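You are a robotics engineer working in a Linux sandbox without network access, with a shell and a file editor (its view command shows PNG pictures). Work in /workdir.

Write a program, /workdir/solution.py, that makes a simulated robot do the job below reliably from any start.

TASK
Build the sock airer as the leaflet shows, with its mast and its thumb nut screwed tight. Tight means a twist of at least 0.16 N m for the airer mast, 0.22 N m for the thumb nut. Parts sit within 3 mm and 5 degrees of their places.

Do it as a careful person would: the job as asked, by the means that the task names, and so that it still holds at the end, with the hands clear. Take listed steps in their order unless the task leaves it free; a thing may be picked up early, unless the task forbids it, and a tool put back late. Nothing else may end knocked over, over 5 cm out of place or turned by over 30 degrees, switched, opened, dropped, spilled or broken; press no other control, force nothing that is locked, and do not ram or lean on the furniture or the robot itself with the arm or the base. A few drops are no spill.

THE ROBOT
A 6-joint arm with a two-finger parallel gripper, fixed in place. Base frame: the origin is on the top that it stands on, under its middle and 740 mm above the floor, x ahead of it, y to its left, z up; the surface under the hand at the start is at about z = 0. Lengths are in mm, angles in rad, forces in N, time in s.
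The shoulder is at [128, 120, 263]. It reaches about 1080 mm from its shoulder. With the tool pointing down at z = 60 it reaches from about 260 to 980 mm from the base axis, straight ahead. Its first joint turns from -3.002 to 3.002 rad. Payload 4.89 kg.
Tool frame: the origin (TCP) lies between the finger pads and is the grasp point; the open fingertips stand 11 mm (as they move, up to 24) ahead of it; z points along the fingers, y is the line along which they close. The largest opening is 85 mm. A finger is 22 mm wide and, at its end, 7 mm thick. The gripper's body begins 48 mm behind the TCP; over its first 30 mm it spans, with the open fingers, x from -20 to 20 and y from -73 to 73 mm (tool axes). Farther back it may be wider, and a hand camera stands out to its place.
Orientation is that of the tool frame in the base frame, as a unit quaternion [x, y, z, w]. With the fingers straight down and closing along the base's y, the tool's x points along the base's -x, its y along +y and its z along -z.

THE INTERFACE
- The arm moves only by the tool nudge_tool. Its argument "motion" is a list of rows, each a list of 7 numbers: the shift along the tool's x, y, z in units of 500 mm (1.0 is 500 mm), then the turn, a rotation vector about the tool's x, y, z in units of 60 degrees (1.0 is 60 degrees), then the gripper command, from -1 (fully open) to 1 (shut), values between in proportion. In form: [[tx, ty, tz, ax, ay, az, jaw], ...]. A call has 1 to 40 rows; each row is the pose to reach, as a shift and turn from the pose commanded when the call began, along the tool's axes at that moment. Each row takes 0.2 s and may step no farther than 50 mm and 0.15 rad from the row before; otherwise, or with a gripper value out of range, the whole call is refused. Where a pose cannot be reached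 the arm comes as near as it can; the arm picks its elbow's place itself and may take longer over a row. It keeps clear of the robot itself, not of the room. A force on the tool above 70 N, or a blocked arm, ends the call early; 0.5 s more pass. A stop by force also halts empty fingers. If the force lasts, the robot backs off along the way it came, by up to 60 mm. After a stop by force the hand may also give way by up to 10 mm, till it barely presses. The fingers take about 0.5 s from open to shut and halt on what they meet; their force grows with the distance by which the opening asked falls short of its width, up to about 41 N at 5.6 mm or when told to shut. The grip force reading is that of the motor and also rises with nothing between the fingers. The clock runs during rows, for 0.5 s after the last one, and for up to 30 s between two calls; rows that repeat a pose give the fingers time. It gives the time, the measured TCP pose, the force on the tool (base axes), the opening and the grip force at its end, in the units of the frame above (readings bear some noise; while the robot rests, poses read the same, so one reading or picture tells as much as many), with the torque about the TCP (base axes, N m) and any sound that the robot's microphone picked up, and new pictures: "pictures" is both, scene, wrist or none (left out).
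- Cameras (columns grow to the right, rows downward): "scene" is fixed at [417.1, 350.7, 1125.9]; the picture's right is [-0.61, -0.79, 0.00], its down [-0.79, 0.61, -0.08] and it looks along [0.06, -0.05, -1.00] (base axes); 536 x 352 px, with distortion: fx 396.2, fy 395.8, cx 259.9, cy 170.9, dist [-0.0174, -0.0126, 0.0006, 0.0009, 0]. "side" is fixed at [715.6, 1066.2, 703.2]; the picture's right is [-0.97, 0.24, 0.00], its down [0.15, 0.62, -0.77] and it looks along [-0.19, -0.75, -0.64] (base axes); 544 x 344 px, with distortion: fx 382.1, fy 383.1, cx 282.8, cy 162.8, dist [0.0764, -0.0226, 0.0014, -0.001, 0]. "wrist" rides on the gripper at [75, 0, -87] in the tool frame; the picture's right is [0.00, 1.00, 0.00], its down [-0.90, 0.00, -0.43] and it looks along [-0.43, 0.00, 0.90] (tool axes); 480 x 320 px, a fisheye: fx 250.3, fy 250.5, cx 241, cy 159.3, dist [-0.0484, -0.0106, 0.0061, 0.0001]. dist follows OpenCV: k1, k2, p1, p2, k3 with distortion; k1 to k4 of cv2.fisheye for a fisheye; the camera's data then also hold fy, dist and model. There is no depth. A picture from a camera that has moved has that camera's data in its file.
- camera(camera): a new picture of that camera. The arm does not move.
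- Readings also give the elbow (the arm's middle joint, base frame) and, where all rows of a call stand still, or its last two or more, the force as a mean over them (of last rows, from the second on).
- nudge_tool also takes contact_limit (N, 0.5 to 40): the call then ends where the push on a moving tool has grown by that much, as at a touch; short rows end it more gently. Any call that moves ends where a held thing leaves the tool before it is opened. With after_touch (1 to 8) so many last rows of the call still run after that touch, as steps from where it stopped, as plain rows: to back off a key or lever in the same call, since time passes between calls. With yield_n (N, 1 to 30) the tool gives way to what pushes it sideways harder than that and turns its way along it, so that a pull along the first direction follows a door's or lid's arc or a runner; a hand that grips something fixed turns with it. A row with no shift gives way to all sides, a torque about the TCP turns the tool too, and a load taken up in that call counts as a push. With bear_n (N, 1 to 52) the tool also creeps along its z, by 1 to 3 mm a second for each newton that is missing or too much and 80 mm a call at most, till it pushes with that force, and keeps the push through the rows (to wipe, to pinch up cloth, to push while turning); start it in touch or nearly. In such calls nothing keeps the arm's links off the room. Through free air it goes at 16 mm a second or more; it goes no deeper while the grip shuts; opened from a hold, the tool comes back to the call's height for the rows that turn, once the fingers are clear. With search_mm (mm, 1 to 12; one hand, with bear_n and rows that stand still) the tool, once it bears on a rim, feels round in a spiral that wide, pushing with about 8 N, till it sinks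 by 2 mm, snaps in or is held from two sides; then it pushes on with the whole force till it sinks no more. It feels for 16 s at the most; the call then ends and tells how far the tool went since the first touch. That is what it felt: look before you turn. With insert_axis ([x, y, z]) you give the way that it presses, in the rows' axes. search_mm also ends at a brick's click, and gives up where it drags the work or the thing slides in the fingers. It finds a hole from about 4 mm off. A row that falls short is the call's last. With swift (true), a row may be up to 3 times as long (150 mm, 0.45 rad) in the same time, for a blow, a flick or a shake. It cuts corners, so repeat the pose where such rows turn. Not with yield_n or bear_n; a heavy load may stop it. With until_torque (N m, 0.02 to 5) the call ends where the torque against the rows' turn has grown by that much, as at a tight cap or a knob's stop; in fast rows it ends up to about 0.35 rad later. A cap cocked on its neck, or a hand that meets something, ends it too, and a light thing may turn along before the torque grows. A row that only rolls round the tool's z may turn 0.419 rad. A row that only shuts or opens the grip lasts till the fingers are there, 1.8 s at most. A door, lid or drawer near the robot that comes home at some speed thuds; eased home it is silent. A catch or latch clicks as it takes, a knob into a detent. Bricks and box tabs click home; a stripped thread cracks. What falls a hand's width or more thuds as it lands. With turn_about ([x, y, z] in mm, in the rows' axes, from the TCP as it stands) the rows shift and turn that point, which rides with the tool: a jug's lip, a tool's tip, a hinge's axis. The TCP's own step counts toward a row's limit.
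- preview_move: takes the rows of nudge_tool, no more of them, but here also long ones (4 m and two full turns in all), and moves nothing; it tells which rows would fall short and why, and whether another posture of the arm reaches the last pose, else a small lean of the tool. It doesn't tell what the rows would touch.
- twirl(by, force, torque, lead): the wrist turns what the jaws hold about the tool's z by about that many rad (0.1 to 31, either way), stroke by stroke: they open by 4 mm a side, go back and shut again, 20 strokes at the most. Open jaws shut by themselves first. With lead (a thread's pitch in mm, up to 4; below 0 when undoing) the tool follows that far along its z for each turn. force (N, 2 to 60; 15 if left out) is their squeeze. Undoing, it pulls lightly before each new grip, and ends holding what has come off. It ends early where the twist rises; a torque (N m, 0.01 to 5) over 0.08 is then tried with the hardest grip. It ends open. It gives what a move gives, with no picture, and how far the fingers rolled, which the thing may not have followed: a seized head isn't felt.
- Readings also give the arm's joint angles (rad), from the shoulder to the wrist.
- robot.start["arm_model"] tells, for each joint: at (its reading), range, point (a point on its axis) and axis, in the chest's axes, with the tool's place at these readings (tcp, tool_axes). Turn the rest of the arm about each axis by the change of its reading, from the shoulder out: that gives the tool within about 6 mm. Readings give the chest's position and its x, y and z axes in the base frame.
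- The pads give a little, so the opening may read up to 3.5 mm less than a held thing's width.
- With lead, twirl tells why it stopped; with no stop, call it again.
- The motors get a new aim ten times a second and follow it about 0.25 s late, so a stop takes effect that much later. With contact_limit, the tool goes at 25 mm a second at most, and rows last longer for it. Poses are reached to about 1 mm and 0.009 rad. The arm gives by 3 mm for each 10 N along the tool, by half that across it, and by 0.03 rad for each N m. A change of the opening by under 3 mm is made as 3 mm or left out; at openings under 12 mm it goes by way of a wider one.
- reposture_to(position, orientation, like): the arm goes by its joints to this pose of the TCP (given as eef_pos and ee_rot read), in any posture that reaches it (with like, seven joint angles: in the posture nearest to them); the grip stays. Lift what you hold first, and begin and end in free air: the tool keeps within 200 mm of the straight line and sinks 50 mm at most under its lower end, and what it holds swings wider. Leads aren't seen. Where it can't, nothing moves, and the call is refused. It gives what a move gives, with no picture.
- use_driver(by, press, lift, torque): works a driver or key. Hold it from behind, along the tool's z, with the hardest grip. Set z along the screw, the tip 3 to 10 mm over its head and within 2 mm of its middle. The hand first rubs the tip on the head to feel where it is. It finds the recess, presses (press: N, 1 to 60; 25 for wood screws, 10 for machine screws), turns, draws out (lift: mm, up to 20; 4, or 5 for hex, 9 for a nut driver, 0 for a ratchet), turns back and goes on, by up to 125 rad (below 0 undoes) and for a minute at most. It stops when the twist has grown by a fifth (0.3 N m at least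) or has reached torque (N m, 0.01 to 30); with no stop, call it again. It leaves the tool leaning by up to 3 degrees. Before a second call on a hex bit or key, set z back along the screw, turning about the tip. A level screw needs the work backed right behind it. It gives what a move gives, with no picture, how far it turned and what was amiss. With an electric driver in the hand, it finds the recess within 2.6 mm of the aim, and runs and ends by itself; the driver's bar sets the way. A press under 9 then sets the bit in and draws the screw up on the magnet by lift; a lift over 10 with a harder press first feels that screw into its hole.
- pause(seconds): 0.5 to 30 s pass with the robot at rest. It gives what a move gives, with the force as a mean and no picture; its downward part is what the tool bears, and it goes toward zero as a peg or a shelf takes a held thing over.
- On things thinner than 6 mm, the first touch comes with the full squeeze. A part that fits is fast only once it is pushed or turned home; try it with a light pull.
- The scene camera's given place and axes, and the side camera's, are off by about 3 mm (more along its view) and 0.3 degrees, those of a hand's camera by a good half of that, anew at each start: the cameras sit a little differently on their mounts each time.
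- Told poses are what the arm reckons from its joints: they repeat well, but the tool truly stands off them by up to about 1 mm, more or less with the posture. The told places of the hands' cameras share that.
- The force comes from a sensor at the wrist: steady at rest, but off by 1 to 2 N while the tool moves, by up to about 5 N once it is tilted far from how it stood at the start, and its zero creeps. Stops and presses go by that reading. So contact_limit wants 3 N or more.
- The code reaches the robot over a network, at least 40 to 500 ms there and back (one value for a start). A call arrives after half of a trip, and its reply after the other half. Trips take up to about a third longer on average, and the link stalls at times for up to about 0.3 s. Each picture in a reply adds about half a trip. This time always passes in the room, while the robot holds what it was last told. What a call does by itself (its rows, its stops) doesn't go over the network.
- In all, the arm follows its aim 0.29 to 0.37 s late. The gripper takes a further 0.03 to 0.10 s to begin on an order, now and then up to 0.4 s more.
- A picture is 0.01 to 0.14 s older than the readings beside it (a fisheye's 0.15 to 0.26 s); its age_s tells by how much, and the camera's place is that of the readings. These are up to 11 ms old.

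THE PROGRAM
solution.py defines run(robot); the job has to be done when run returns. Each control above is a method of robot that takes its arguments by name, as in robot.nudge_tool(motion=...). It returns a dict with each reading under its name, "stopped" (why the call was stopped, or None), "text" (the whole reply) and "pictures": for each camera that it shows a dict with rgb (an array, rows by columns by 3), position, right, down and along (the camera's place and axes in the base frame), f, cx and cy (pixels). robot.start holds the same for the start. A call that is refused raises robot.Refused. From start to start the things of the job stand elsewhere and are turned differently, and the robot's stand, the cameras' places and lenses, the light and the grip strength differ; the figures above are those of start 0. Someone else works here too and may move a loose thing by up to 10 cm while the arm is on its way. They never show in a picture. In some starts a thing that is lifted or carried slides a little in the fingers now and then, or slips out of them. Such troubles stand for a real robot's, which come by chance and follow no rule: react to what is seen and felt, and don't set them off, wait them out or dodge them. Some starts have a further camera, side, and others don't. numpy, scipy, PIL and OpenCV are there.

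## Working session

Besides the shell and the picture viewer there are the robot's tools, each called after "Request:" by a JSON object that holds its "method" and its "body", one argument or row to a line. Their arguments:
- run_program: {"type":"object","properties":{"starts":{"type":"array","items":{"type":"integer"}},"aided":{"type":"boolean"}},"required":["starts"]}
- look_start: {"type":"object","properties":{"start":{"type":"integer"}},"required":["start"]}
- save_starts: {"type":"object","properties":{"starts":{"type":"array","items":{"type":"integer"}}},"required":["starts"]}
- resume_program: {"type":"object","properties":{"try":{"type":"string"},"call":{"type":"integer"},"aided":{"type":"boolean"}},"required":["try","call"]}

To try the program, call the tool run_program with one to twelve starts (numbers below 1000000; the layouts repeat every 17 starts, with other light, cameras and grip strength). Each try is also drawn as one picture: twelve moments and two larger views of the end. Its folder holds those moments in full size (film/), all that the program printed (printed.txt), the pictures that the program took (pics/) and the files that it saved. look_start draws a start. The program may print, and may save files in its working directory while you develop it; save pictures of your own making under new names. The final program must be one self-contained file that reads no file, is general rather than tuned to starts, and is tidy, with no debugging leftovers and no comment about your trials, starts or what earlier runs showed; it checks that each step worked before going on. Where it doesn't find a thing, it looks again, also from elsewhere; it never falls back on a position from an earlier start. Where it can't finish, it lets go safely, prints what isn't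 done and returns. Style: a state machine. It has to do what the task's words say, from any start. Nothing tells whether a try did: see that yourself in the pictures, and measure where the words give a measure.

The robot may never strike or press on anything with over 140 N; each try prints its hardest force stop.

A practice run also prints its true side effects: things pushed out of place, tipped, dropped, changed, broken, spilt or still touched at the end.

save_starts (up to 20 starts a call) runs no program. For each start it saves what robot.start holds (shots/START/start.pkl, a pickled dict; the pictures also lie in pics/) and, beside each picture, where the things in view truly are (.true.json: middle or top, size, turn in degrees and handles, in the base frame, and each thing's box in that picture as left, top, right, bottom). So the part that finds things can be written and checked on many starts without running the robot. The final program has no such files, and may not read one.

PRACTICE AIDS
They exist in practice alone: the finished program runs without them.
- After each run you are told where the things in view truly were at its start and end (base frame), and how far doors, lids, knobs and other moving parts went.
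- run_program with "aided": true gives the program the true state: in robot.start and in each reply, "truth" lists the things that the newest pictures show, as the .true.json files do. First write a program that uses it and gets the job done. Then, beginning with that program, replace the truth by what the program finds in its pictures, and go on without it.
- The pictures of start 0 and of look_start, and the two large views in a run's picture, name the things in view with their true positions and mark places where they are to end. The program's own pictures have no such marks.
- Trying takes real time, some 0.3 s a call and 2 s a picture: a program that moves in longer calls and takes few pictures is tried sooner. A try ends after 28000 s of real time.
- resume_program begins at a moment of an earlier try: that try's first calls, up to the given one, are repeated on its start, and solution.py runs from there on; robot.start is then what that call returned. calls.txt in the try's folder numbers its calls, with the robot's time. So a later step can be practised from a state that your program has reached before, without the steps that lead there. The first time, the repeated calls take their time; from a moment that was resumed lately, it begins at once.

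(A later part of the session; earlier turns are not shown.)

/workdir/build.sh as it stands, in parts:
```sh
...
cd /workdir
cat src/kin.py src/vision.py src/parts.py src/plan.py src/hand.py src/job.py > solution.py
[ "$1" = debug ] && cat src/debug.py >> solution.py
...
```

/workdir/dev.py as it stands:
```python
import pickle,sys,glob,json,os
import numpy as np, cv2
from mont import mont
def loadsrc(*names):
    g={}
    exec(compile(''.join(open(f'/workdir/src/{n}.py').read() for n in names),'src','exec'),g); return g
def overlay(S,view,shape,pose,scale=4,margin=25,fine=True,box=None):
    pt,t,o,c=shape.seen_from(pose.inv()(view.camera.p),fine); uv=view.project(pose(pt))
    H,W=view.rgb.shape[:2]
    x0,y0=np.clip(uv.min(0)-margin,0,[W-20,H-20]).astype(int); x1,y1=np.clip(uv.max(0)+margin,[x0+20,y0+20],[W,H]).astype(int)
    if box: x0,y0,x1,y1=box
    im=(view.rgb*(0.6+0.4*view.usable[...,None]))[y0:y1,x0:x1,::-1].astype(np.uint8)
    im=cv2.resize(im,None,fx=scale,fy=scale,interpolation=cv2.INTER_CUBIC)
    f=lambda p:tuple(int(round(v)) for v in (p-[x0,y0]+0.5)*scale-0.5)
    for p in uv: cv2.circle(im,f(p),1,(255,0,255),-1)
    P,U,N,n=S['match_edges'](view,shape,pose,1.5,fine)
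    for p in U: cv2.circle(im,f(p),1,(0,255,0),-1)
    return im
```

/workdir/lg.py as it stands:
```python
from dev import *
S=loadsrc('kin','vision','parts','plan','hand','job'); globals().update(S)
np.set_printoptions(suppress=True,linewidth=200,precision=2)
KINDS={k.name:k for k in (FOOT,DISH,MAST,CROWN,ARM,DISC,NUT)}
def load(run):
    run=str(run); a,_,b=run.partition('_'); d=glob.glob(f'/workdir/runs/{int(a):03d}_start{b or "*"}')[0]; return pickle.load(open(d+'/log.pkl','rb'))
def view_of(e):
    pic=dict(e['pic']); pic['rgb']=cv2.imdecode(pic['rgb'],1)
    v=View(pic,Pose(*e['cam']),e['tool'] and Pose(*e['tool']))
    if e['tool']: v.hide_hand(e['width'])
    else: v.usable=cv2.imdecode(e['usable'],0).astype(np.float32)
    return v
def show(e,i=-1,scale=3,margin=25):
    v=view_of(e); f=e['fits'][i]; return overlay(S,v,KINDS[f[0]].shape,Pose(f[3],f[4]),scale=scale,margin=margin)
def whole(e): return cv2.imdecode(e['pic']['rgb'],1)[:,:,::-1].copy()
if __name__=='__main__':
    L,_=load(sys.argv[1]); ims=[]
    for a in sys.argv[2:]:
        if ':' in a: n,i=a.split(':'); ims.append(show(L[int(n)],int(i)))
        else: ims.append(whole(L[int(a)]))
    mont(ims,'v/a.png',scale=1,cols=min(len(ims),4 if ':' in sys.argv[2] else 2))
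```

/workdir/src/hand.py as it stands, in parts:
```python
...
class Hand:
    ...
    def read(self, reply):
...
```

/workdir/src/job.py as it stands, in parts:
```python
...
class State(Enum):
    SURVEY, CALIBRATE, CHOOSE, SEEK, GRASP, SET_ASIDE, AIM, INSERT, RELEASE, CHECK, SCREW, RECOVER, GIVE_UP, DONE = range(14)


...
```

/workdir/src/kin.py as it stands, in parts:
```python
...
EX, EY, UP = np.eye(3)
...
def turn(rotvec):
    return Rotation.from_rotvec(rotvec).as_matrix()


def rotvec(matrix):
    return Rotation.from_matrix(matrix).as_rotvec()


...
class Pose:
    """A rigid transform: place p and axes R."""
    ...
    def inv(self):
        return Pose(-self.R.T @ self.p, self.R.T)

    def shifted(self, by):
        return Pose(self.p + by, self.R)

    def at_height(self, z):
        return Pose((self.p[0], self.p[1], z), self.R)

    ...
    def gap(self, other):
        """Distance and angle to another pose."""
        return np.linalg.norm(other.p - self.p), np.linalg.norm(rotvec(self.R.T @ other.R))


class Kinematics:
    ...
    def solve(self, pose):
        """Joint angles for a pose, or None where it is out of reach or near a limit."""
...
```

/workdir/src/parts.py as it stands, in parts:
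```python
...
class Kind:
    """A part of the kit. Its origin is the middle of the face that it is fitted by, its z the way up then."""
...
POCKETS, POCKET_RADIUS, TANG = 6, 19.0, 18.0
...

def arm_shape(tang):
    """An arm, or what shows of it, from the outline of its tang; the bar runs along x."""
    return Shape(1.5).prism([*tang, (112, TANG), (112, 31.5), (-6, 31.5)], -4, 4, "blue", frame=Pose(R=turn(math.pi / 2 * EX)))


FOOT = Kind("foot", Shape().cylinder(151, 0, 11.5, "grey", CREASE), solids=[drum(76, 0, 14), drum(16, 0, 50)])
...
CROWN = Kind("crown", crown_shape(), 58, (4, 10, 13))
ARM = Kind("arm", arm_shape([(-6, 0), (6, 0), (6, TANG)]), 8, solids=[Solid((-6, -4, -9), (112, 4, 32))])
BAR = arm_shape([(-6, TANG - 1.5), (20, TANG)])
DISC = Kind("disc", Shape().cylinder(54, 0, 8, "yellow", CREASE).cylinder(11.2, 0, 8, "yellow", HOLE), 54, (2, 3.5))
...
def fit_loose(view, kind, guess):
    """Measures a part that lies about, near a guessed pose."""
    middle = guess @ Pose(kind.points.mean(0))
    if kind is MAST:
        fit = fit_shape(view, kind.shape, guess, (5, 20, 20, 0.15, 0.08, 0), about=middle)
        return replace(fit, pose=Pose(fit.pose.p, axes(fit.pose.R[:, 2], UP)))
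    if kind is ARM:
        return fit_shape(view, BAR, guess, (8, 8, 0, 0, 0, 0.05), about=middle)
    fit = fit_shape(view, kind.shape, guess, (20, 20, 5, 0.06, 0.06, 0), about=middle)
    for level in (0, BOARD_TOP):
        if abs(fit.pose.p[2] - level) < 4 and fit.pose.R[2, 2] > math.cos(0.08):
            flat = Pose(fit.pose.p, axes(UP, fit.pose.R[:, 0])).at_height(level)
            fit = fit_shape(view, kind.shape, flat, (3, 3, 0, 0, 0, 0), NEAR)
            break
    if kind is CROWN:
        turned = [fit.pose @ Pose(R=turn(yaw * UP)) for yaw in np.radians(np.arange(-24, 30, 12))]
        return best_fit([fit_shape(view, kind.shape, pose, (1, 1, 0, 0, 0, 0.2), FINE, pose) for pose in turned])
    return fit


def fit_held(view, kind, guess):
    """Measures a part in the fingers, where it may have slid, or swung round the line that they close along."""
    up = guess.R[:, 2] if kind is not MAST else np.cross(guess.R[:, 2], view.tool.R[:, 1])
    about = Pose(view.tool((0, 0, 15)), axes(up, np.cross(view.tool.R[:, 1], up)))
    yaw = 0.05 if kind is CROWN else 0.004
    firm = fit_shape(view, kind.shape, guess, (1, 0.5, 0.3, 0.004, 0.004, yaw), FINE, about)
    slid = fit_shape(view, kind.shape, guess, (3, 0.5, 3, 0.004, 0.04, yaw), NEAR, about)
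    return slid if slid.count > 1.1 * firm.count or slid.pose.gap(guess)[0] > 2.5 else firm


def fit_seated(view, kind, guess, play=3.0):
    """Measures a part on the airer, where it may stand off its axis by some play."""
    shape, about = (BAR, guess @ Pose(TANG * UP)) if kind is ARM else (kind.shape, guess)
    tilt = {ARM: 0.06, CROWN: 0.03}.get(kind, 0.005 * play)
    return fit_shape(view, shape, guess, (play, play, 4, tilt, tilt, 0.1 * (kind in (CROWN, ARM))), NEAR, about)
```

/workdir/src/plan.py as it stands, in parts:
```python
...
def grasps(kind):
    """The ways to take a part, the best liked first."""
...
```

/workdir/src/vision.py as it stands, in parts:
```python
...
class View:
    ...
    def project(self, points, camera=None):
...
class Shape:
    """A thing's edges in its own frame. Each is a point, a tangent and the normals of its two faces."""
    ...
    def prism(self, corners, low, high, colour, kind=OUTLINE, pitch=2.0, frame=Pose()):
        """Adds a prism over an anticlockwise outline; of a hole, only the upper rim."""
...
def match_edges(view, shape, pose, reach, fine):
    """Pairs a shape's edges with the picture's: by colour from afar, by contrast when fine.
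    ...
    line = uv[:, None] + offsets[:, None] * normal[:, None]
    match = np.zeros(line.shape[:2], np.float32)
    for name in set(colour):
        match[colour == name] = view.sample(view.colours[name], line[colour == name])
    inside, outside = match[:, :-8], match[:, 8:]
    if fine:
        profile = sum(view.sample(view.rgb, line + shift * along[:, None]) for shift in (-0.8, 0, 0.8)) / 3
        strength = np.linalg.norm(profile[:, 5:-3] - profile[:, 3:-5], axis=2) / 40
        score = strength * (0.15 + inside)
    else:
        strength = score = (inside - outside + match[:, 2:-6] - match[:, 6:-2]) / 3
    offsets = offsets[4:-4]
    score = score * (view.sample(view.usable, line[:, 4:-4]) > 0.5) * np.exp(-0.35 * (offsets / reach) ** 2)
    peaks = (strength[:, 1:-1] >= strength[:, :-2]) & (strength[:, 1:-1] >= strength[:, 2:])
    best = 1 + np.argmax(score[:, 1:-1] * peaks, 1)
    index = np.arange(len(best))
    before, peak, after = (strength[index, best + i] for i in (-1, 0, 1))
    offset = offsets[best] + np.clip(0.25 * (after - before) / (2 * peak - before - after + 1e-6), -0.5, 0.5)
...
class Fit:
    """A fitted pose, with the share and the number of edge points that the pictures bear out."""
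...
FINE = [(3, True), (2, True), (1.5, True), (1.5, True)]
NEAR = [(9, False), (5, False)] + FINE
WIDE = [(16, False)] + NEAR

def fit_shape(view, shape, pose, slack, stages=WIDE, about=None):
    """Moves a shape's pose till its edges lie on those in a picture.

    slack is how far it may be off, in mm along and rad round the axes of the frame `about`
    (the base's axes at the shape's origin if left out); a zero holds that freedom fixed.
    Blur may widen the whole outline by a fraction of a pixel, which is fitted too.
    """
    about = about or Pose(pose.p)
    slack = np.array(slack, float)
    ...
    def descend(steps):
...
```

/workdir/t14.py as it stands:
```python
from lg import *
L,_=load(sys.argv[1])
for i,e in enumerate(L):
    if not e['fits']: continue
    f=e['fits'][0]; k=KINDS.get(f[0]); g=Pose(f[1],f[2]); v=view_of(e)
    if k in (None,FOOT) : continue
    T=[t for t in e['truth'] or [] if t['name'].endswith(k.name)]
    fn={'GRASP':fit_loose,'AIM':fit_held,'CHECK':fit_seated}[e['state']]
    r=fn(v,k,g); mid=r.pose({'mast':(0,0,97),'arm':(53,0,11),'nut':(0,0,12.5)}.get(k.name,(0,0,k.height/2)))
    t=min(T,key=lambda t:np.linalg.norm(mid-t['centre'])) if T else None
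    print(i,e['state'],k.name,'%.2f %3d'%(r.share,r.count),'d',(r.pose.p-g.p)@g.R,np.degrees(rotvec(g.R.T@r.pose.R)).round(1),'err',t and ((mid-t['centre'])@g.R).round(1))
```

```bash
cd /workdir && python3 - <<'E'
s=open('src/vision.py').read()
a=s.index('def fit_shape(')
s=s[:a]+'''def descend(views, shape, poses, unknowns, stages):
    """Moves a shape till its edges lie on those in some views. Gives the unknowns, and the first view's fit.

    poses(x) gives the shape's pose for each view, from unknowns x that are each about 1 at the most.
    Blur may widen the whole outline by a fraction of a pixel, which is fitted too.
    """
    def misses(x):
        return np.concatenate([((view.project(pose(point)) - uv) * normal).sum(1) + 0.3 * x[-1]
                               for view, pose, (point, uv, normal, _) in zip(views, poses(x[:-1]), pairs)])

    x = np.zeros(unknowns + 1)
    for reach, fine in stages:
        pairs = [match_edges(view, shape, pose, reach, fine) for view, pose in zip(views, poses(x[:-1]))]
        if min(len(pair[0]) for pair in pairs) < 8:
            return x[:-1], Fit(poses(x[:-1])[0], 0.0, 0)
        for _ in range(4):
            miss = misses(x)
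            slope = np.array([(misses(x + 1e-3 * e) - miss) / 1e-3 for e in np.eye(len(x))])
            weighted = slope / (1 + (miss / (0.3 * reach)) ** 2) / (0.5 * reach) ** 2
            x = x - np.linalg.solve(weighted @ slope.T + np.eye(len(x)), weighted @ miss + x)
    count = int((np.abs(misses(x)) < 0.9).sum())
    return x[:-1], Fit(poses(x[:-1])[0], count / sum(pair[3] for pair in pairs), count)


def fit_shape(view, shape, pose, slack, stages=WIDE, about=None):
    """Measures a shape near a pose.

    slack is how far it may be off, in mm along and rad round the axes of the frame `about`
    (the base's axes at the shape's origin if left out); a zero holds that freedom fixed.
    """
    about = about or Pose(pose.p)
    steps, local = np.diag(slack)[np.flatnonzero(slack)], about.inv() @ pose

    def moved(x):
        step = x @ steps
        return [about @ Pose(step[:3], turn(step[3:])) @ local]

    fit = descend([view], shape, moved, len(steps), stages)[1]
    if fit.share < 0.85 and stages is not FINE:
        fine = descend([view], shape, moved, len(steps), FINE)[1]
        return fine if fine.count > 1.1 * fit.count else fit
    return fit


def best_fit(fits):
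    return max(fits, key=lambda fit: fit.share * fit.count)


def fit_mount(views, shape, pose):
    """The correction of the hand camera's pose that makes several views of one level thing agree, and its fit."""
    def correction(x):
        return Pose(x[:3] * (2.5, 2.5, 3), turn(0.004 * x[3:6]))

    def placed(x):
        return pose.shifted(x[6:] * (10, 10, 0.5))

    def seen(x):
        return [view.camera @ (view.camera @ correction(x)).inv() @ placed(x) for view in views]

    x, fit = descend(views, shape, seen, 9, WIDE + FINE)
    return correction(x), replace(fit, pose=placed(x))
'''
s=s.replace("Gives the unknowns, and the first view's fit.","Gives the unknowns and the fit.")
open('src/vision.py','w').write(s)

s=open('src/parts.py').read()
s=s.replace("fit = fit_shape(view, kind.shape, flat, (3, 3, 0, 0, 0, 0), NEAR)","fit = fit_shape(view, kind.shape, flat, (3, 3, 0.3, 0, 0, 0), NEAR)")
open('src/parts.py','w').write(s)
E
cat > t20.py <<'E'
from lg import *
for run in sys.argv[1:]:
    L,_=load(run); E=[e for e in L if e['state']=='CALIBRATE'][:5]; views=[view_of(e) for e in E]; f=E[-1]['fits'][0]
    c,fit=fit_mount(views,FOOT.shape,Pose(f[3],f[4])); print(run,c.p,rotvec(c.R)*1000,fit.pose.p,fit.share,fit.count)
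    m=views[0].tool.inv()@views[0].camera@c
    for e in [e for e in L if e['state']=='GRASP' and e['part'] in('dish','crown','disc','nut')][:4]:
        v=view_of(e); v.camera=(v.tool@m).shifted(-fit.pose.p[2]*UP); f=e['fits'][0]; r=fit_loose(v,KINDS[e['part']],Pose(f[1],f[2])); print('   ',e['part'],r.pose.p,'%.2f'%r.share)
E
time python3 t20.py 24 25_0 25_5 25_13
```

```text
24 [-0.25 -0.26 -0.62] [-3.28 -0.99 -0.24] [680.15 213.1   -0.14] 0.8975206611570248 1086
    dish [438.36 309.1    0.09] 1.00
    dish [438.64 308.95   0.59] 0.91
    crown [712.13 551.63   0.12] 0.98
    crown [712.15 551.77   0.07] 0.99
25_0 [ 1.17 -1.69 -7.  ] [-6.2  -0.07  2.52] [573.26 160.92   0.15] 0.8150242326332795 1009
    dish [551.72 426.19   1.2 ] 0.99
    dish [551.22 425.71   2.1 ] 0.94
    crown [882.72 553.74   0.24] 0.99
    crown [881.84 553.67   0.72] 0.98
25_5 [-2.74 -2.71 -3.13] [-6.48  2.72  2.  ] [486.11 242.56   0.87] 0.9157119476268413 1119
    dish [675.38 150.61   0.24] 0.99
    dish [675.24 150.78   0.73] 0.92
    dish [675.28 150.7    0.19] 1.00
    dish [675.35 150.38   0.75] 0.94
25_13 [ 0.41  4.32 -1.84] [-6.45  4.47  0.95] [ 398.28 -488.48    1.11] 0.9264462809917355 1121
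real	0m2.158s
user	0m2.145s
sys	0m0.160s
```

```bash
cd /workdir && cat > t21.py <<'E'
from lg import *
src=open('src/vision.py').read()
for run in sys.argv[1:]:
  L,_=load(run); E=[e for e in L if e['state']=='CALIBRATE'][:5]; views=[view_of(e) for e in E]; f=E[-1]['fits'][0]; print(run)
  for name,rep in (('base',{}),('w/10',{'(0.5 * reach) ** 2':'(1.5 * reach) ** 2'}),('w/36',{'(0.5 * reach) ** 2':'(3 * reach) ** 2'}),('outside',{'strength * (0.15 + inside)':'strength * (0.15 + inside) * (1-0.7*outside)'}),('both',{'(0.5 * reach) ** 2':'(1.5 * reach) ** 2','strength * (0.15 + inside)':'strength * (0.15 + inside) * (1-0.7*outside)'})):
    s=src
    for a,b in rep.items(): assert a in s; s=s.replace(a,b)
    g=dict(S); exec(s,g)
    c,fit=g['fit_mount'](views,FOOT.shape,Pose(f[3],f[4])); line='  %-8s %s %s z %.1f sh %.2f'%(name,c.p,rotvec(c.R)*1000,fit.pose.p[2],fit.share)
    m=views[0].tool.inv()@views[0].camera@c
    for e in [e for e in L if e['state']=='GRASP' and e['part'] in('dish','crown')][:4]:
        v=view_of(e); v.camera=(v.tool@m).shifted(-fit.pose.p[2]*UP); f2=e['fits'][0]; k=KINDS[e['part']]; r=fit_shape(v,k.shape,Pose(f2[3],f2[4]).at_height(0),(5,5,4,0,0,0.1*(k is CROWN)),NEAR); line+=' %.1f'%r.pose.p[2]
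    print(line)
E
time python3 t21.py 24 25_0 25_5 25_13
```

```text
24
  base     [-0.25 -0.26 -0.62] [-3.28 -0.99 -0.24] z -0.1 sh 0.90 -0.0 0.5 -0.5 -0.0
  w/10     [-0.34  0.13 -0.69] [-1.83 -0.6  -0.19] z -0.0 sh 0.89 -0.1 0.5 -0.4 0.0
  w/36     [-0.38  0.36 -0.73] [-0.94 -0.39 -0.09] z -0.0 sh 0.89 -0.0 0.6 -0.4 0.0
  outside  [-0.28 -0.41 -0.61] [-3.85 -0.9  -0.24] z -0.2 sh 0.91 0.0 0.6 -0.4 0.0
  both     [-0.35  0.05 -0.7 ] [-2.2  -0.6  -0.19] z -0.1 sh 0.90 -0.0 0.6 -0.4 0.0
25_0
  base     [ 1.17 -1.69 -7.  ] [-6.2  -0.07  2.52] z 0.1 sh 0.82 1.7 2.4 0.4 0.8
  w/10     [ 0.78 -0.91 -6.31] [-2.27  1.28  0.67] z -0.1 sh 0.83 1.2 2.0 0.0 0.8
  w/36     [ 0.58 -0.36 -4.43] [-0.86  1.08  0.43] z -0.0 sh 0.84 -0.4 0.3 -1.2 -0.1
  outside  [-0.01 -1.26 -5.45] [-5.54  2.99  3.51] z 0.2 sh 0.89 0.4 1.1 -0.5 0.1
  both     [ 0.27 -0.77 -4.84] [-3.12  2.22  1.2 ] z 0.1 sh 0.88 -0.1 0.6 -0.9 0.0
25_5
  base     [-2.74 -2.71 -3.13] [-6.48  2.72  2.  ] z 0.9 sh 0.92 0.2 0.8 0.1 0.8
  w/10     [-2.3  -2.23 -2.55] [-3.65  1.15  1.28] z 0.5 sh 0.90 0.0 0.6 -0.1 0.5
  w/36     [-1.89 -1.63 -2.25] [-0.64 -0.26  0.39] z 0.1 sh 0.88 0.0 0.6 -0.1 0.5
  outside  [-2.79 -3.14 -3.12] [-8.18  2.92  1.06] z 0.7 sh 0.92 0.4 0.9 0.3 0.9
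  both     [-2.29 -2.44 -2.51] [-4.63  1.    1.04] z 0.4 sh 0.91 0.0 0.6 -0.0 0.6
25_13
  base     [ 0.41  4.32 -1.84] [-6.45  4.47  0.95] z 1.1 sh 0.93
  w/10     [ 0.84  4.21 -1.26] [-5.83  2.76  0.9 ] z 0.5 sh 0.92
  w/36     [ 1.14  4.4  -0.88] [-4.26  1.55  0.41] z 0.1 sh 0.91
  outside  [ 0.45  4.47 -1.64] [-5.77  4.19  1.73] z 1.0 sh 0.88
  both     [ 0.8   4.39 -1.07] [-5.12  2.85  1.16] z 0.4 sh 0.87
real	0m5.553s
user	0m5.580s
sys	0m0.156s
```

```bash
cd /workdir && cat > t22.py <<'E'
from lg import *
import collections
base=''.join(open(f'src/{n}.py').read() for n in ('kin','vision','parts'))
W={'(0.5 * reach) ** 2':'(1.2 * reach) ** 2'}; O={'strength * (0.15 + inside)':'strength * (0.15 + inside) * (1.2-0.6*outside)'}
res=collections.defaultdict(dict)
for name,rep in (('base',{}),('w',W),('o',O),('both',{**W,**O})):
    s=base
    for a,b in rep.items(): assert a in s; s=s.replace(a,b)
    g={'__name__':'x'}; exec(s,g)
    for run in sys.argv[1:]:
      L,_=load(run)
      for i,e in enumerate(L):
        if not e['fits'] or e['state'] in ('SURVEY','CALIBRATE'): continue
        f=e['fits'][0]; k=g[f[0].upper()]; G=Pose(f[1],f[2]); v=view_of(e)
        if f[0]=='foot': continue
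        r=g[{'GRASP':'fit_loose','AIM':'fit_held','CHECK':'fit_seated','SCREW':'fit_seated','SET_ASIDE':'fit_held'}[e['state']]](v,k,G)
        res[(e['state'],k.name)].setdefault(name,[]).append(np.r_[r.share,(r.pose.p-G.p)@G.R])
for key,d in res.items():
    print('%-6s %-6s'%key,' | '.join('%s %.2f/%.2f %s'%(n,np.mean(a,0)[0],np.min(a,0)[0],np.abs(np.array(a)-np.array(d['base']))[:,1:].max(0).round(1) if n!='base' else len(a)) for n,a in d.items()))
E
time python3 t22.py 24 25_0
```

```text
GRASP  dish   base 0.97/0.91 4 | w 0.94/0.86 [0.  0.1 0.3] | o 0.97/0.91 [0. 0. 0.] | both 0.94/0.86 [0.  0.1 0.3]
AIM    dish   base 0.97/0.96 2 | w 0.97/0.95 [0.  0.  0.2] | o 0.97/0.96 [0. 0. 0.] | both 0.97/0.95 [0.  0.  0.2]
CHECK  dish   base 1.00/1.00 2 | w 1.00/1.00 [0. 0. 0.] | o 1.00/1.00 [0. 0. 0.] | both 1.00/1.00 [0. 0. 0.]
GRASP  mast   base 0.71/0.59 4 | w 0.72/0.60 [1.6 0.1 0.2] | o 0.72/0.61 [0.1 0.  0. ] | both 0.72/0.60 [1.6 0.1 0.3]
AIM    mast   base 0.77/0.73 2 | w 0.76/0.74 [0.2 0.3 0.1] | o 0.75/0.69 [0. 0. 0.] | both 0.74/0.72 [0.2 0.3 0.1]
CHECK  mast   base 0.89/0.88 2 | w 0.87/0.86 [0.4 0.  0.1] | o 0.86/0.84 [0.1 0.  0. ] | both 0.84/0.81 [0.5 0.  0.1]
GRASP  crown  base 0.99/0.98 4 | w 0.98/0.97 [0.1 0.1 0.1] | o 0.99/0.98 [0. 0. 0.] | both 0.99/0.98 [0.1 0.1 0.1]
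AIM    crown  base 0.99/0.99 2 | w 0.99/0.99 [0.2 0.1 0.4] | o 0.98/0.96 [0. 0. 0.] | both 0.97/0.96 [0.2 0.1 0.4]
CHECK  crown  base 0.93/0.92 2 | w 0.94/0.93 [0.2 0.1 0.2] | o 0.92/0.90 [0. 0. 0.] | both 0.93/0.92 [0.2 0.1 0.2]
GRASP  arm    base 0.89/0.73 24 | w 0.88/0.75 [0.9 0.1 0. ] | o 0.89/0.73 [0. 0. 0.] | both 0.89/0.75 [0.9 0.1 0. ]
AIM    arm    base 0.89/0.81 6 | w 0.80/0.63 [5.4 0.3 1.2] | o 0.90/0.84 [0.9 0.1 1.7] | both 0.80/0.68 [4.5 0.2 1.2]
CHECK  arm    base 0.88/0.77 6 | w 0.81/0.73 [1.6 0.8 2. ] | o 0.86/0.80 [0.7 0.6 2.1] | both 0.83/0.74 [1.7 0.5 1.9]
GRASP  disc   base 0.93/0.89 2 | w 0.93/0.88 [0.  0.  0.1] | o 0.93/0.88 [0. 0. 0.] | both 0.92/0.88 [0.  0.  0.1]
AIM    disc   base 0.93/0.93 1 | w 0.93/0.93 [0.  0.  0.1] | o 0.93/0.93 [0. 0. 0.] | both 0.93/0.93 [0.  0.  0.1]
CHECK  disc   base 0.82/0.82 1 | w 0.81/0.81 [0.4 0.2 1. ] | o 0.82/0.82 [0. 0. 0.] | both 0.81/0.81 [0.4 0.2 1. ]
GRASP  nut    base 0.95/0.90 2 | w 0.95/0.90 [0. 0. 0.] | o 0.95/0.90 [0. 0. 0.] | both 0.95/0.90 [0. 0. 0.]
AIM    nut    base 0.99/0.97 4 | w 0.99/0.97 [0.2 0.1 0.5] | o 0.99/0.97 [0. 0. 0.] | both 0.99/0.97 [0.2 0.1 0.5]
CHECK  nut    base 0.96/0.96 1 | w 0.96/0.96 [0.  0.  0.3] | o 0.96/0.96 [0. 0. 0.] | both 0.96/0.96 [0.  0.  0.3]
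SCREW  mast   base 0.88/0.88 1 | w 0.87/0.87 [0.1 0.1 0.6] | o 0.87/0.87 [0.  0.1 0. ] | both 0.87/0.87 [0.1 0.1 0.6]
real	0m9.389s
user	0m9.255s
sys	0m0.324s
```

```bash
cd /workdir && grep -A12 "^AIM arm" runs/024_start2/log.txt | cut -c1-170 | grep -v "^--" | head -80
```

```text
AIM arm call 100 t 255
    view 28 wrist_view call 103 tcp [628.3 233.5 263.8]
      fit arm 1.00 55 moved [ 3.75 -1.71 -1.62] [-0.7 -1.5  0.1] at [651.4 223.8 218.7]
      fit foot 1.00 145 moved [-0.49 -0.43  0.  ] [0. 0. 0.] at [679.4 212.5   0. ]
      fit crown 0.91 210 moved [ 1.24  0.3  -0.51] [-0.  -0.3 -0.1] at [680.3 212.6 171.1]
    grip [23.86 -0.12 45.8 ] [ 0.03 -0.   -1.  ] seat [662.77 219.92 176.98]
INSERT arm call 103 t 266
    #115 nudge_tool [640.7, 229.7, 238.2] F [-0.9, 0.1, 0.5] w 8.1 | stopped in row 3: the force on the tool changed by as much as was asked; the commanded pose now lies 
    #123 nudge_tool [640.4, 228.7, 238.0] F [-1.0, 0.1, 0.9] w 8.1 | stopped in row 3: the force on the tool changed by as much as was asked; the commanded pose now lies 
    #129 nudge_tool [640.3, 228.6, 238.1] F [-0.7, 0.4, 0.3] w 8.1 | stopped in row 3: the force on the tool changed by as much as was asked; the commanded pose now lies 
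    #131 nudge_tool [639.6, 228.9, 220.6] F [-0.3, 0.6, 1.1] w 8.1 | stopped in row 3: it sank and bears again, or is held from two sides; the commanded pose is now the m
    over seat -2.0 miss [-0.7  -0.14]
RELEASE arm call 131 t 310
AIM arm call 157 t 345
    view 36 wrist_view call 159 tcp [730.8 191.4 264.3]
      fit arm 0.86 43 moved [-4.67  2.07 -1.61] [ 0.4  0.9 -0.1] at [706.5 201.6 219.3]
      fit foot 1.00 133 moved [1.08 0.41 0.  ] [0. 0. 0.] at [680.5 212.9   0. ]
      fit crown 0.91 192 moved [-1.07 -0.22  0.58] [-1.2 -2.5  0.2] at [680.3 212.8 171.6]
    grip [25.35 -0.04 45.56] [ 0.02 -0.   -1.  ] seat [697.54 205.54 178.61]
INSERT arm call 159 t 349
    #171 nudge_tool [718.4, 196.7, 224.3] F [-0.2, 0.4, -0.1] w 8.1 | stopped in row 5: the force on the tool changed by as much as was asked; the commanded pose now lies
    over seat -1.2 miss [0.   0.25]
RELEASE arm call 171 t 366
CHECK arm call 173 t 369
    view 37 wrist_view call 174 tcp [714.6 198.  274.3]
      fit arm 0.75 116 moved [ 2.19 -0.73 -1.36] [ 0.2  0.5 -0.2] at [699.7 204.8 177.3]
AIM arm call 189 t 387
    view 42 wrist_view call 191 tcp [632.9 180.5 261.6]
      fit arm 0.82 46 moved [ 4.07  2.91 -1.6 ] [ 1.6 -2.2  0.4] at [654.6 196.1 216.9]
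      fit foot 0.99 126 moved [-0.72 -0.66  0.  ] [0. 0. 0.] at [679.8 212.2   0. ]
      fit crown 0.88 169 moved [ 1.39  0.12 -0.25] [-0.6  1.4 -0.2] at [681.  212.2 171.4]
    grip [23.77 -0.21 46.39] [ 0.05 -0.   -1.  ] seat [665.71 200.87 177.29]
INSERT arm call 191 t 393
    #203 nudge_tool [644.8, 188.4, 238.4] F [-0.3, 0.3, 0.0] w 8.1 | stopped in row 3: the force on the tool changed by as much as was asked; the commanded pose now lies 
    #204 nudge_tool [646.4, 184.0, 220.4] F [-0.1, 1.6, 1.9] w 8.1 | : [[1.0, 0.0, 0.0], [0.0, 1.0, 0.0], [0.0, 0.0, 1.0]]
    over seat -2.7 miss [ 0.76 -2.06]
RELEASE arm call 204 t 446
CHECK arm call 206 t 449
    view 43 wrist_view call 207 tcp [646.4 185.6 269.6]
AIM arm call 215 t 459
    view 46 wrist_view call 217 tcp [724.4 247.3 262.9]
      fit arm 0.93 53 moved [-4.23 -2.97 -0.8 ] [-1.5  2.1  0.2] at [703.6 231.  218.7]
      fit foot 0.97 111 moved [0.22 1.11 0.  ] [0. 0. 0.] at [680.  213.3   0. ]
      fit crown 0.87 149 moved [-0.74 -1.25  0.3 ] [ 1.9 -1.1  3.3] at [680.5 212.1 171.7]
    grip [24.15 -0.26 45.46] [ 0.04 -0.   -1.  ] seat [694.63 224.36 178.44]
INSERT arm call 217 t 465
    #229 nudge_tool [711.0, 238.9, 225.7] F [-0.2, 0.5, -0.7] w 8.1 | stopped in row 6: the force on the tool changed by as much as was asked; the commanded pose now lies
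    over seat 0.8 miss [-0.03 -0.26]
RELEASE arm call 229 t 480
CHECK arm call 231 t 483
    view 47 wrist_view call 232 tcp [706.6 237.  275.8]
      fit arm 0.77 119 moved [ 0.1  -0.89 -1.46] [-2.9  2.9 -0.7] at [694.7 223.5 177. ]
AIM arm call 254 t 509
    view 54 wrist_view call 257 tcp [668.1 265.4 263.2]
      fit arm 0.95 54 moved [ 0.78 -4.41 -3.48] [-2.5 -0.4  0.1] at [673.6 240.3 216.3]
      fit foot 0.95 102 moved [-0.86 -0.3   0.  ] [0. 0. 0.] at [679.1 213.    0. ]
      fit crown 0.76 113 moved [ 0.68 -0.37 -0.43] [-0.7  0.7 -0.6] at [680.3 211.4 171.3]
    grip [23.38 -0.12 48.07] [ 0.04 -0.   -1.  ] seat [676.85 230.14 177.08]
INSERT arm call 257 t 517
    #269 nudge_tool [670.5, 253.9, 238.4] F [-0.6, 0.2, -0.7] w 8.1 | stopped in row 4: the force on the tool changed by as much as was asked; the commanded pose now lies
    #270 nudge_tool [669.6, 256.2, 220.8] F [2.7, -1.3, 1.8] w 8.1 | : [[1.0, 0.0, 0.0], [0.0, 1.0, 0.0], [0.0, 0.0, 1.0]]
    over seat -3.2 miss [-1.25  1.15]
RELEASE arm call 270 t 571
CHECK arm call 272 t 573
    view 55 wrist_view call 273 tcp [667.  255.4 269.4]
AIM arm call 282 t 588
    view 58 wrist_view call 284 tcp [688.8 157.9 262.3]
      fit arm 0.84 41 moved [-0.88  5.45 -0.65] [0.1 0.  0. ] at [684.9 183.9 218. ]
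      fit foot 1.00 97 moved [ 1.04 -0.45  0.  ] [0. 0. 0.] at [680.2 212.6   0. ]
      fit crown 0.75 98 moved [-0.81  1.6  -0.07] [-0.1  0.6  2.3] at [680.5 212.5 171.2]
    grip [26.44 -0.07 44.17] [ 0.  0. -1.] seat [684.41 194.   177.35]
INSERT arm call 284 t 593
    #288 nudge_tool [689.4, 168.7, 221.2] F [-1.5, 0.0, 0.8] w 8.1 | stopped in row 5: the force on the tool changed by as much as was asked; the commanded pose now lies 
    over seat -0.5 miss [0.49 0.38]
RELEASE arm call 288 t 601
CHECK arm call 290 t 604
    view 59 wrist_view call 291 tcp [688.1 168.4 270.9]
      fit arm 0.88 136 moved [ 0.83 -2.81 -3.49] [2.2 1.2 0.2] at [685.2 191.2 173.9]
```

```bash
cd /workdir && python3 t14.py 24 | grep -E "arm" | head -40; cat t15.py; python3 t15.py 24 28 36 54 58
```

```text
24 GRASP arm 0.83 115 d [-2.37 -0.54  0.  ] [ 0.   0.  -0.6] err [-2.1 -0.9 -0.5]
25 GRASP arm 0.92 127 d [-0.72 -0.34  0.  ] [ 0.  -0.   0.2] err [-2.6 -1.1 -0.3]
26 GRASP arm 0.97 134 d [-6.13 -0.11 -0.  ] [-0.  -0.   0.3] err [-2.5 -1.   0.1]
27 GRASP arm 0.91 125 d [-3.48  0.29  0.  ] [ 0.   0.  -0.4] err [-2.5 -1.1 -0.6]
28 AIM arm 0.96  66 d [-4.97  0.14  0.57] [0.  0.6 0.1] err [-0.2 -0.1  0.4]
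29 CHECK arm 0.84 115 d [-1.14 -0.9  -2.27] [-1.   3.3  0.1] err [ 0.1 -2.  -1.5]
30 GRASP arm 0.88 121 d [-3.09  0.64  0.  ] [ 0.   0.  -1.1] err [-2.1 -0.5 -0.5]
31 GRASP arm 0.81 112 d [-0.26 -0.54 -0.  ] [0.  0.  0.1] err [-2.  -1.  -0.2]
32 GRASP arm 0.91 126 d [-5.9   0.31  0.  ] [ 0.   0.  -0.1] err [-1.7 -0.9  0.2]
33 GRASP arm 0.83 115 d [-0.19 -0.27  0.  ] [ 0.  -0.   0.2] err [-2.1 -0.9  0.9]
34 GRASP arm 0.90 124 d [-6.72  0.18  0.  ] [ 0.  -0.   0.1] err [-2.6 -0.7  1.3]
35 GRASP arm 0.90 124 d [-2.96 -0.36  0.  ] [0. 0. 0.] err [-2.1 -1.1  0.7]
36 AIM arm 0.86  55 d [-3.68  0.09  0.43] [ 0.   1.2 -0.2] err [-0.2  0.3  1. ]
37 CHECK arm 0.91 126 d [1.87 0.16 1.77] [-0.2  1.7 -0.3] err [ 1.3 -0.2  5.6]
38 GRASP arm 0.97 134 d [-2.53 -0.01  0.  ] [ 0.   0.  -0.2] err [-2.2 -0.3 -0.5]
39 GRASP arm 0.91 125 d [-0.67  0.5  -0.  ] [ 0.  -0.  -0.5] err [-2.4 -0.3 -0.5]
40 GRASP arm 0.88 121 d [-6.36 -0.13 -0.  ] [0. 0. 0.] err [-2.4 -0.4 -0.4]
41 GRASP arm 0.88 122 d [-3.44 -0.13 -0.  ] [-0.  -0.   0.2] err [-2.2 -0.3 -1.4]
42 AIM arm 0.81  55 d [-4.75  0.01 -1.16] [ 0.1 -1.4 -0.3] err [ 0.6 -0.8 -0.2]
43 CHECK arm 0.77 106 d [0.7  1.03 1.35] [-1.4 -2.   3.5] err [ 0.7 -0.9  7.4]
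44 GRASP arm 0.95 131 d [-0.95 -1.4   0.  ] [0.  0.  0.8] err [-1.7 -0.6 -0.5]
45 GRASP arm 0.89 123 d [-3.91 -0.29 -0.  ] [-0.   0.   0.1] err [-1.7 -0.7 -1. ]
46 AIM arm 0.91  63 d [-5.24  0.22 -0.1 ] [ 0.  -0.6  0.3] err [-1.   1.1 -0.3]
47 CHECK arm 0.91 126 d [ 0.83 -0.39  0.54] [ 0.3  6.2 -0.6] err [ 1.1  0.5 -0.7]
48 GRASP arm 0.87 120 d [-0.44 -2.25  0.  ] [0.  0.  0.9] err [-2.8 -1.1 -0.5]
49 GRASP arm 0.73 101 d [-0.97  0.38 -0.  ] [ 0.  -0.  -0.2] err [-3.3 -0.8 -0.1]
50 GRASP arm 0.93 129 d [-6.09 -0.05 -0.  ] [-0.  -0.   0.7] err [-2.7 -0.6 -0.7]
51 GRASP arm 0.91 125 d [-0.17 -0.35 -0.  ] [ 0. -0.  0.] err [-2.9 -0.8 -0.2]
52 GRASP arm 0.86 118 d [-6.16  0.29 -0.  ] [ 0.  -0.   0.3] err [-2.8 -0.4  0.1]
53 GRASP arm 0.83 115 d [-3.17 -0.42 -0.  ] [-0.   0.  -0.2] err [-2.7 -1.  -0.4]
54 AIM arm 0.94  64 d [-3.59  0.13 -0.14] [0.  0.5 0.2] err [1.7 1.5 0. ]
55 CHECK arm 0.91 125 d [ 0.2  -0.28 -2.22] [-1.2  0.1  2.4] err [ 0.3  0.7 -1.7]
56 GRASP arm 0.91 124 d [-1.38 -2.7   0.  ] [0.  0.  1.3] err [-2.8 -0.4 -0.5]
57 GRASP arm 0.93 129 d [-3.38  0.05 -0.  ] [-0.   0.  -0.1] err [-2.2 -0.4 -1.2]
58 AIM arm 0.88  59 d [-5.14  0.06 -0.5 ] [ 0.  -0.8 -0.2] err [-0.7 -1.3 -0.8]
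59 CHECK arm 0.92 127 d [-1.37  0.19 -1.22] [-0.6  0.9  0.1] err [-1.8 -1.1 -0.3]
from lg import *
L,_=load(sys.argv[1]); ims=[]
for i in map(int,sys.argv[2:]):
    e=L[i]; f=e['fits'][0]; k=KINDS.get(f[0]); g=Pose(f[1],f[2]); v=view_of(e)
    fn={'GRASP':fit_loose,'AIM':fit_held,'CHECK':fit_seated}[e['state']]; r=fn(v,k,g); print(i,r.share,r.count)
    ims.append(overlay(S,v,BAR if k is ARM and e['state']!='AIM' else k.shape,r.pose,scale=3,margin=15))
mont(ims,'v/a.png',scale=1,cols=len(ims))
28 0.9565217391304348 66
36 0.859375 55
54 0.9411764705882353 64
58 0.8805970149253731 59
```

View /workdir/v/a.png

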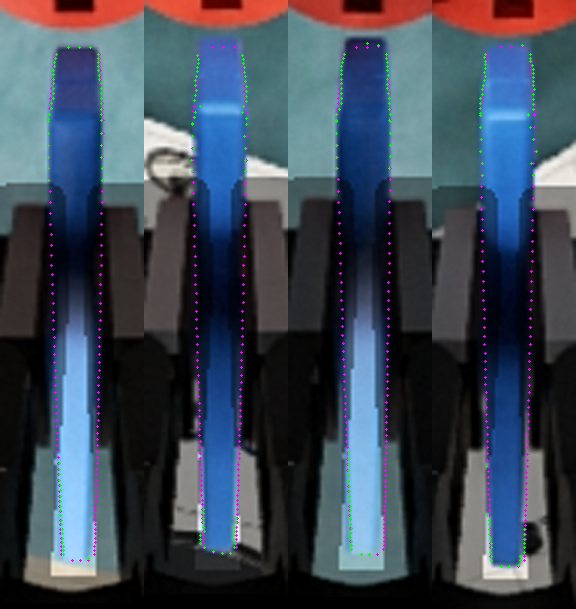

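```bash
cd /workdir && python3 t15.py 24 26 27 34 35 52 53 && python3 -c "
from lg import *
L,_=load('24'); print([t for t in L[27]['truth'] if 'arm' in t['name']][:2])"
```

```text
26 0.9710144927536232 134
27 0.9057971014492754 125
34 0.8985507246376812 124
35 0.8985507246376812 124
52 0.855072463768116 118
53 0.8333333333333334 115
[{'name': 'airer arm', 'centre': [879.0, 361.0, 34.0], 'size': [118.0, 8.0, 41.0], 'yaw': -45.0, 'tilt': 0, 'foot_top_z': [13.0, 54.0]}, {'name': 'airer arm', 'centre': [849.0, 332.0, 34.0], 'size': [118.0, 8.0, 41.0], 'yaw': -45.0, 'tilt': 0, 'foot_top_z': [13.0, 54.0]}]
```

View /workdir/v/a.png

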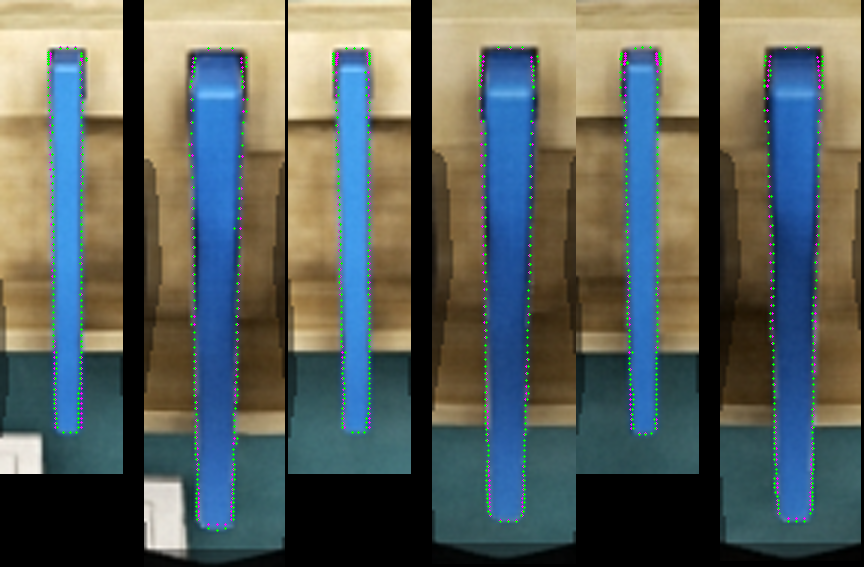

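```bash
cd /workdir && python3 - <<'E'
s=open('src/vision.py').read()
s=s.replace("score = strength * (0.15 + inside)\n","score = strength * (0.15 + inside) * (1.2 - 0.6 * outside)\n")
s=s.replace("def descend(views, shape, poses, unknowns, stages):","def descend(views, shape, poses, unknowns, stages, doubt=0.5):")
s=s.replace("/ (0.5 * reach) ** 2","/ (doubt * reach) ** 2")
s=s.replace("    Blur may widen the whole outline by a fraction of a pixel, which is fitted too.\n    \"\"\"\n    def misses","    The greater the doubt in the edges, the nearer x stays to zero. Blur may widen the whole outline\n    by a fraction of a pixel, which is fitted too.\n    \"\"\"\n    def misses")
s=s.replace("pose.shifted(x[6:] * (10, 10, 0.5))","pose.shifted(10 * (x[6] * EX + x[7] * EY))").replace("descend(views, shape, seen, 9, WIDE + FINE)","descend(views, shape, seen, 8, WIDE + FINE, 1.5)")
open('src/vision.py','w').write(s)
s=open('src/parts.py').read()
s=s.replace('''    return Shape(1.5).prism([*tang, (112, TANG), (112, 31.5), (-6, 31.5)], -4, 4, "blue", frame=Pose(R=turn(math.pi / 2 * EX)))''','''    outline = [*tang, (110.5, TANG), (110.5, 31.5), (-6, 31.5)]
    return Shape(1.5).prism(outline, -4, 4, "blue", pitch=1.0, frame=Pose(R=turn(math.pi / 2 * EX)))''')
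s=s.replace("BAR = arm_shape([(-6, TANG - 1.5), (20, TANG)])","BAR = arm_shape([(-7.7, TANG - 1.5), (20, TANG)])")
s=s.replace('''    firm = fit_shape(view, kind.shape, guess, (1, 0.5, 0.3, 0.004, 0.004, yaw), FINE, about)
    slid = fit_shape(view, kind.shape, guess, (3, 0.5, 3, 0.004, 0.04, yaw), NEAR, about)
    return slid if slid.count > 1.1 * firm.count or slid.pose.gap(guess)[0] > 2.5 else firm''','''    firm = fit_shape(view, kind.shape, guess, (2, 0.5, 0.2, 0.004, 0.004, yaw), [(6, True)] + FINE, about)
    slid = fit_shape(view, kind.shape, guess, (3, 0.5, 3, 0.004, 0.04, yaw), NEAR, about)
    return slid if slid.count > 1.1 * firm.count or slid.pose.gap(guess)[0] > 3 else firm''')
s=s.replace("(3, 3, 0.3, 0, 0, 0), NEAR)","(3, 3, 0.5, 0, 0, 0), NEAR)")
open('src/parts.py','w').write(s)
E
cat > t23.py <<'E'
from lg import *
L,_=load('24'); off=np.array([-0.9,0.13,0]); last=None
for i,e in enumerate(L):
    if e['part']!='arm' or not e['fits']: continue
    f=e['fits'][0]; g=Pose(f[1],f[2]); v=view_of(e); T=[t for t in e['truth'] if t['name'].endswith('arm')]
    def err(p): mid=p((53,0,11)); t=min(T,key=lambda t:np.linalg.norm(mid-t['centre'])); return ((mid-t['centre']-off)@p.R).round(1)
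    if e['state']=='GRASP': r=fit_loose(v,ARM,g); print(i,'rack %.2f'%r.share,err(r.pose))
    if e['state']=='AIM':
        g=v.tool@grasps(ARM)[0].pose.inv(); r=fit_held(v,ARM,g); print(i,'   held %.2f'%r.share,r.count,'d',(r.pose.p-g.p)@g.R,np.degrees(rotvec(g.R.T@r.pose.R)).round(1),'err',err(r.pose))
E
python3 t23.py; python3 -c "
from lg import *
print(grasps(ARM)[0].pose.p)"
```

```text
24 rack 0.82 [ 0.4 -0.4 -0.5]
25 rack 0.95 [-0.1 -0.5 -0.3]
26 rack 0.98 [-0.1 -0.4  0.1]
27 rack 0.92 [-0.1 -0.6 -0.6]
28    held 0.94 127 d [-4.09  0.11 -0.96] [ 0.1 -1.6 -0.3] err [-0.6 -0.7  0.9]
30 rack 0.88 [ 0.4 -0.  -0.5]
31 rack 0.82 [ 0.5 -0.4 -0.2]
32 rack 0.92 [ 0.8 -0.3  0.2]
33 rack 0.83 [ 0.3 -0.4  0.9]
34 rack 0.90 [-0.2 -0.2  1.3]
35 rack 0.90 [ 0.4 -0.5  0.7]
36    held 0.90 119 d [-5.9   0.11  0.72] [ 0.  -0.1 -0.3] err [-1.8  0.5  2.4]
38 rack 0.99 [ 0.3  0.3 -0.5]
39 rack 0.92 [ 0.1  0.3 -0.5]
40 rack 0.90 [ 0.1  0.2 -0.4]
41 rack 0.91 [ 0.3  0.2 -1.4]
42    held 0.84 115 d [-4.62  0.05 -1.72] [ 0.1 -2.3 -0.3] err [-0.1 -0.1  0.1]
44 rack 0.96 [ 0.8 -0.1 -0.5]
45 rack 0.89 [ 0.8 -0.1 -1. ]
46    held 0.94 132 d [-5.64  0.26  1.08] [ 0.1 -1.2  0.3] err [-0.9  0.5  1.5]
48 rack 0.88 [-0.3 -0.5 -0.5]
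49 rack 0.75 [-0.7 -0.3 -0.1]
50 rack 0.92 [-0.3  0.  -0.7]
51 rack 0.90 [-0.4 -0.3 -0.2]
52 rack 0.86 [-0.3  0.2  0.1]
53 rack 0.85 [-0.2 -0.5 -0.4]
54    held 0.92 127 d [-5.71  0.2   0.28] [ 0.1 -0.8  0.1] err [-1.   0.6  1.7]
56 rack 0.92 [-0.3  0.2 -0.5]
57 rack 0.94 [ 0.3  0.2 -1.2]
58    held 0.92 126 d [-5.68  0.06 -0.11] [-0.  -1.4 -0.2] err [-1.  -0.4  0.2]
[21.   0.  43.5]
```

```bash
cd /workdir && cat > t24.py <<'E'
from lg import *
L,_=load('24'); off=np.array([-0.9,0.13,0]); rows=[]
def shp(near,far): return Shape(1.5).prism([(near,16.5),(20,18),(far,18),(far,31.5),(-6,31.5)],-4,4,'blue',pitch=1.0,frame=Pose(R=turn(math.pi/2*EX)))
sh=shp(-6,112)
for i,e in enumerate(L):
    if e['part']!='arm' or e['state']!='GRASP' or not e['fits']: continue
    f=e['fits'][0]; g=Pose(f[1],f[2]); v=view_of(e); T=[t for t in e['truth'] if t['name'].endswith('arm')]
    r=fit_loose(v,ARM,g); mid=r.pose((53,0,11)); t=min(T,key=lambda t:np.linalg.norm(mid-t['centre'])); P=r.pose.shifted(-r.pose.R[:,0]*((mid-t['centre']-off)@r.pose.R[:,0]))
    pt,uv,n,_=match_edges(v,sh,P,7,True); dx=((v.project(P(pt+EX))-v.project(P(pt)))*n).sum(1); d=((uv-v.project(P(pt)))*n).sum(1); ends=abs(dx)>0.6
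    rows.append((v.tool.p[2],np.median((d/dx)[ends&(pt[:,0]<20)]),np.median((d/dx)[ends&(pt[:,0]>90)])))
rows=np.array(rows)
for m in (rows[:,0]>100,rows[:,0]<100): print(rows[m].T.round(1))
E
python3 t24.py
```

```text
[[146.4 146.3 146.5 146.1 147.9 145.6 145.8 144.8 146.9 146.  145.9 145.9]
 [ -1.3  -1.7  -1.4  -1.1  -1.8  -1.6  -1.7  -1.1  -2.1  -2.1  -2.1  -2.1]
 [ -0.6  -1.7  -0.5  -0.2  -1.9  -0.8  -0.6   0.6  -0.7  -1.2  -1.5  -0.3]]
[[70.1 69.9 70.5 71.  70.6 69.9 69.2 69.2 70.6 69.7 70.2 68.9]
 [-1.9 -1.9 -1.4 -1.4 -1.4 -1.7 -1.5 -1.1 -2.5 -2.3 -2.1 -1.5]
 [-0.2  0.4  0.7 -1.4 -0.8  0.2  2.3  2.1 -0.7 -0.9 -0.2  2.1]]
```

```bash
cd /workdir && python3 - <<'E'
s=open('src/parts.py').read()
s=s.replace('''def arm_shape(tang):
    """An arm, or what shows of it, from the outline of its tang; the bar runs along x."""
    outline = [*tang, (110.5, TANG), (110.5, 31.5), (-6, 31.5)]''','''def arm_shape(tang=((-6, 0), (6, 0), (6, TANG)), end=111.5):
    """An arm, or what shows of it, from the outline of its tang and the end of its bar, which runs along x."""
    outline = [*tang, (end, TANG), (end, 31.5), (-6, 31.5)]''')
s=s.replace('ARM = Kind("arm", arm_shape([(-6, 0), (6, 0), (6, TANG)]), 8,','ARM = Kind("arm", arm_shape(), 8,')
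s=s.replace("BAR = arm_shape([(-7.7, TANG - 1.5), (20, TANG)])","BAR, TANG_END = arm_shape([(-7.5, TANG - 1.5), (20, TANG)]), arm_shape(end=25)")
s=s.replace('''    firm = fit_shape(view, kind.shape, guess, (2, 0.5, 0.2, 0.004, 0.004, yaw), [(6, True)] + FINE, about)
    slid = fit_shape(view, kind.shape, guess, (3, 0.5, 3, 0.004, 0.04, yaw), NEAR, about)
    return slid if slid.count > 1.1 * firm.count or slid.pose.gap(guess)[0] > 3 else firm''','''    slid = fit_shape(view, kind.shape, guess, (3, 0.5, 3, 0.004, 0.04, yaw), NEAR, about)
    distance, angle = slid.pose.gap(guess)
    moved = distance > 3 or angle > 0.06
    if kind is ARM:
        return fit_shape(view, TANG_END, slid.pose if moved else guess, (2, 1, 0, 0, 0, 0), [(6, True)] + FINE, about)
    firm = fit_shape(view, kind.shape, guess, (1, 0.5, 0.3, 0.004, 0.004, yaw), FINE, about)
    return slid if moved or slid.count > 1.1 * firm.count else firm''')
open('src/parts.py','w').write(s)
E
sed -i 's/g=v.tool@grasps(ARM)\[0\].pose.inv();/g=v.tool@grasps(ARM)[0].pose.inv()@Pose((-4.5,0,0));/' t23.py; python3 t23.py | grep held;  python3 t23.py | grep rack | awk '{print $3,$4,$5,$6}' | tr '\n' ' '
```

```text
28    held 0.98 92 d [-0.23  0.13  0.  ] [-0. -0.  0.] err [-1.  -0.3  0.3]
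36    held 0.89 85 d [-1.2   0.12 -0.  ] [-0.  0.  0.] err [-1.6  0.8  1.6]
42    held 0.81 76 d [-0.91  0.03 -0.  ] [-0.  0. -0.] err [-0.4  0.2 -0.4]
46    held 0.90 85 d [-0.81  0.15  0.  ] [0. 0. 0.] err [-0.4  0.2 -0.8]
54    held 0.90 86 d [-1.27  0.16  0.  ] [ 0. -0.  0.] err [-0.9  0.5  0.6]
58    held 0.88 84 d [-1.25  0.08 -0.  ] [-0. -0.  0.] err [-0.8 -0.2 -1. ]
0.82 [ 0.1 -0.4 0.94 [-0.3 -0.5 -0.3] 0.96 [-0.4 -0.4 0.1] 0.93 [-0.3 -0.6 -0.6] 0.89 [ 0.1 -0. 0.85 [ 0.3 -0.4 0.92 [ 0.3 -0.3 0.83 [ 0.1 -0.4 0.91 [-0.5 -0.2 1.3] 0.90 [ 0.1 -0.5 1.00 [-0.1 0.3 -0.5] 0.94 [-0.1 0.3 -0.5] 0.90 [-0.2 0.2 -0.4] 0.90 [ 0.1 0.2 0.98 [ 0.6 -0.1 0.89 [ 0.6 -0.1 0.89 [-0.5 -0.5 -0.5] 0.77 [-0.9 -0.3 -0.1] 0.92 [-0.6 0. -0.7] 0.90 [-0.6 -0.3 -0.2] 0.86 [-0.7 0.2 0.1] 0.85 [-0.4 -0.5 -0.4] 0.94 [-0.4 0.2 -0.5] 0.93 [ 0.2 0.2 
```

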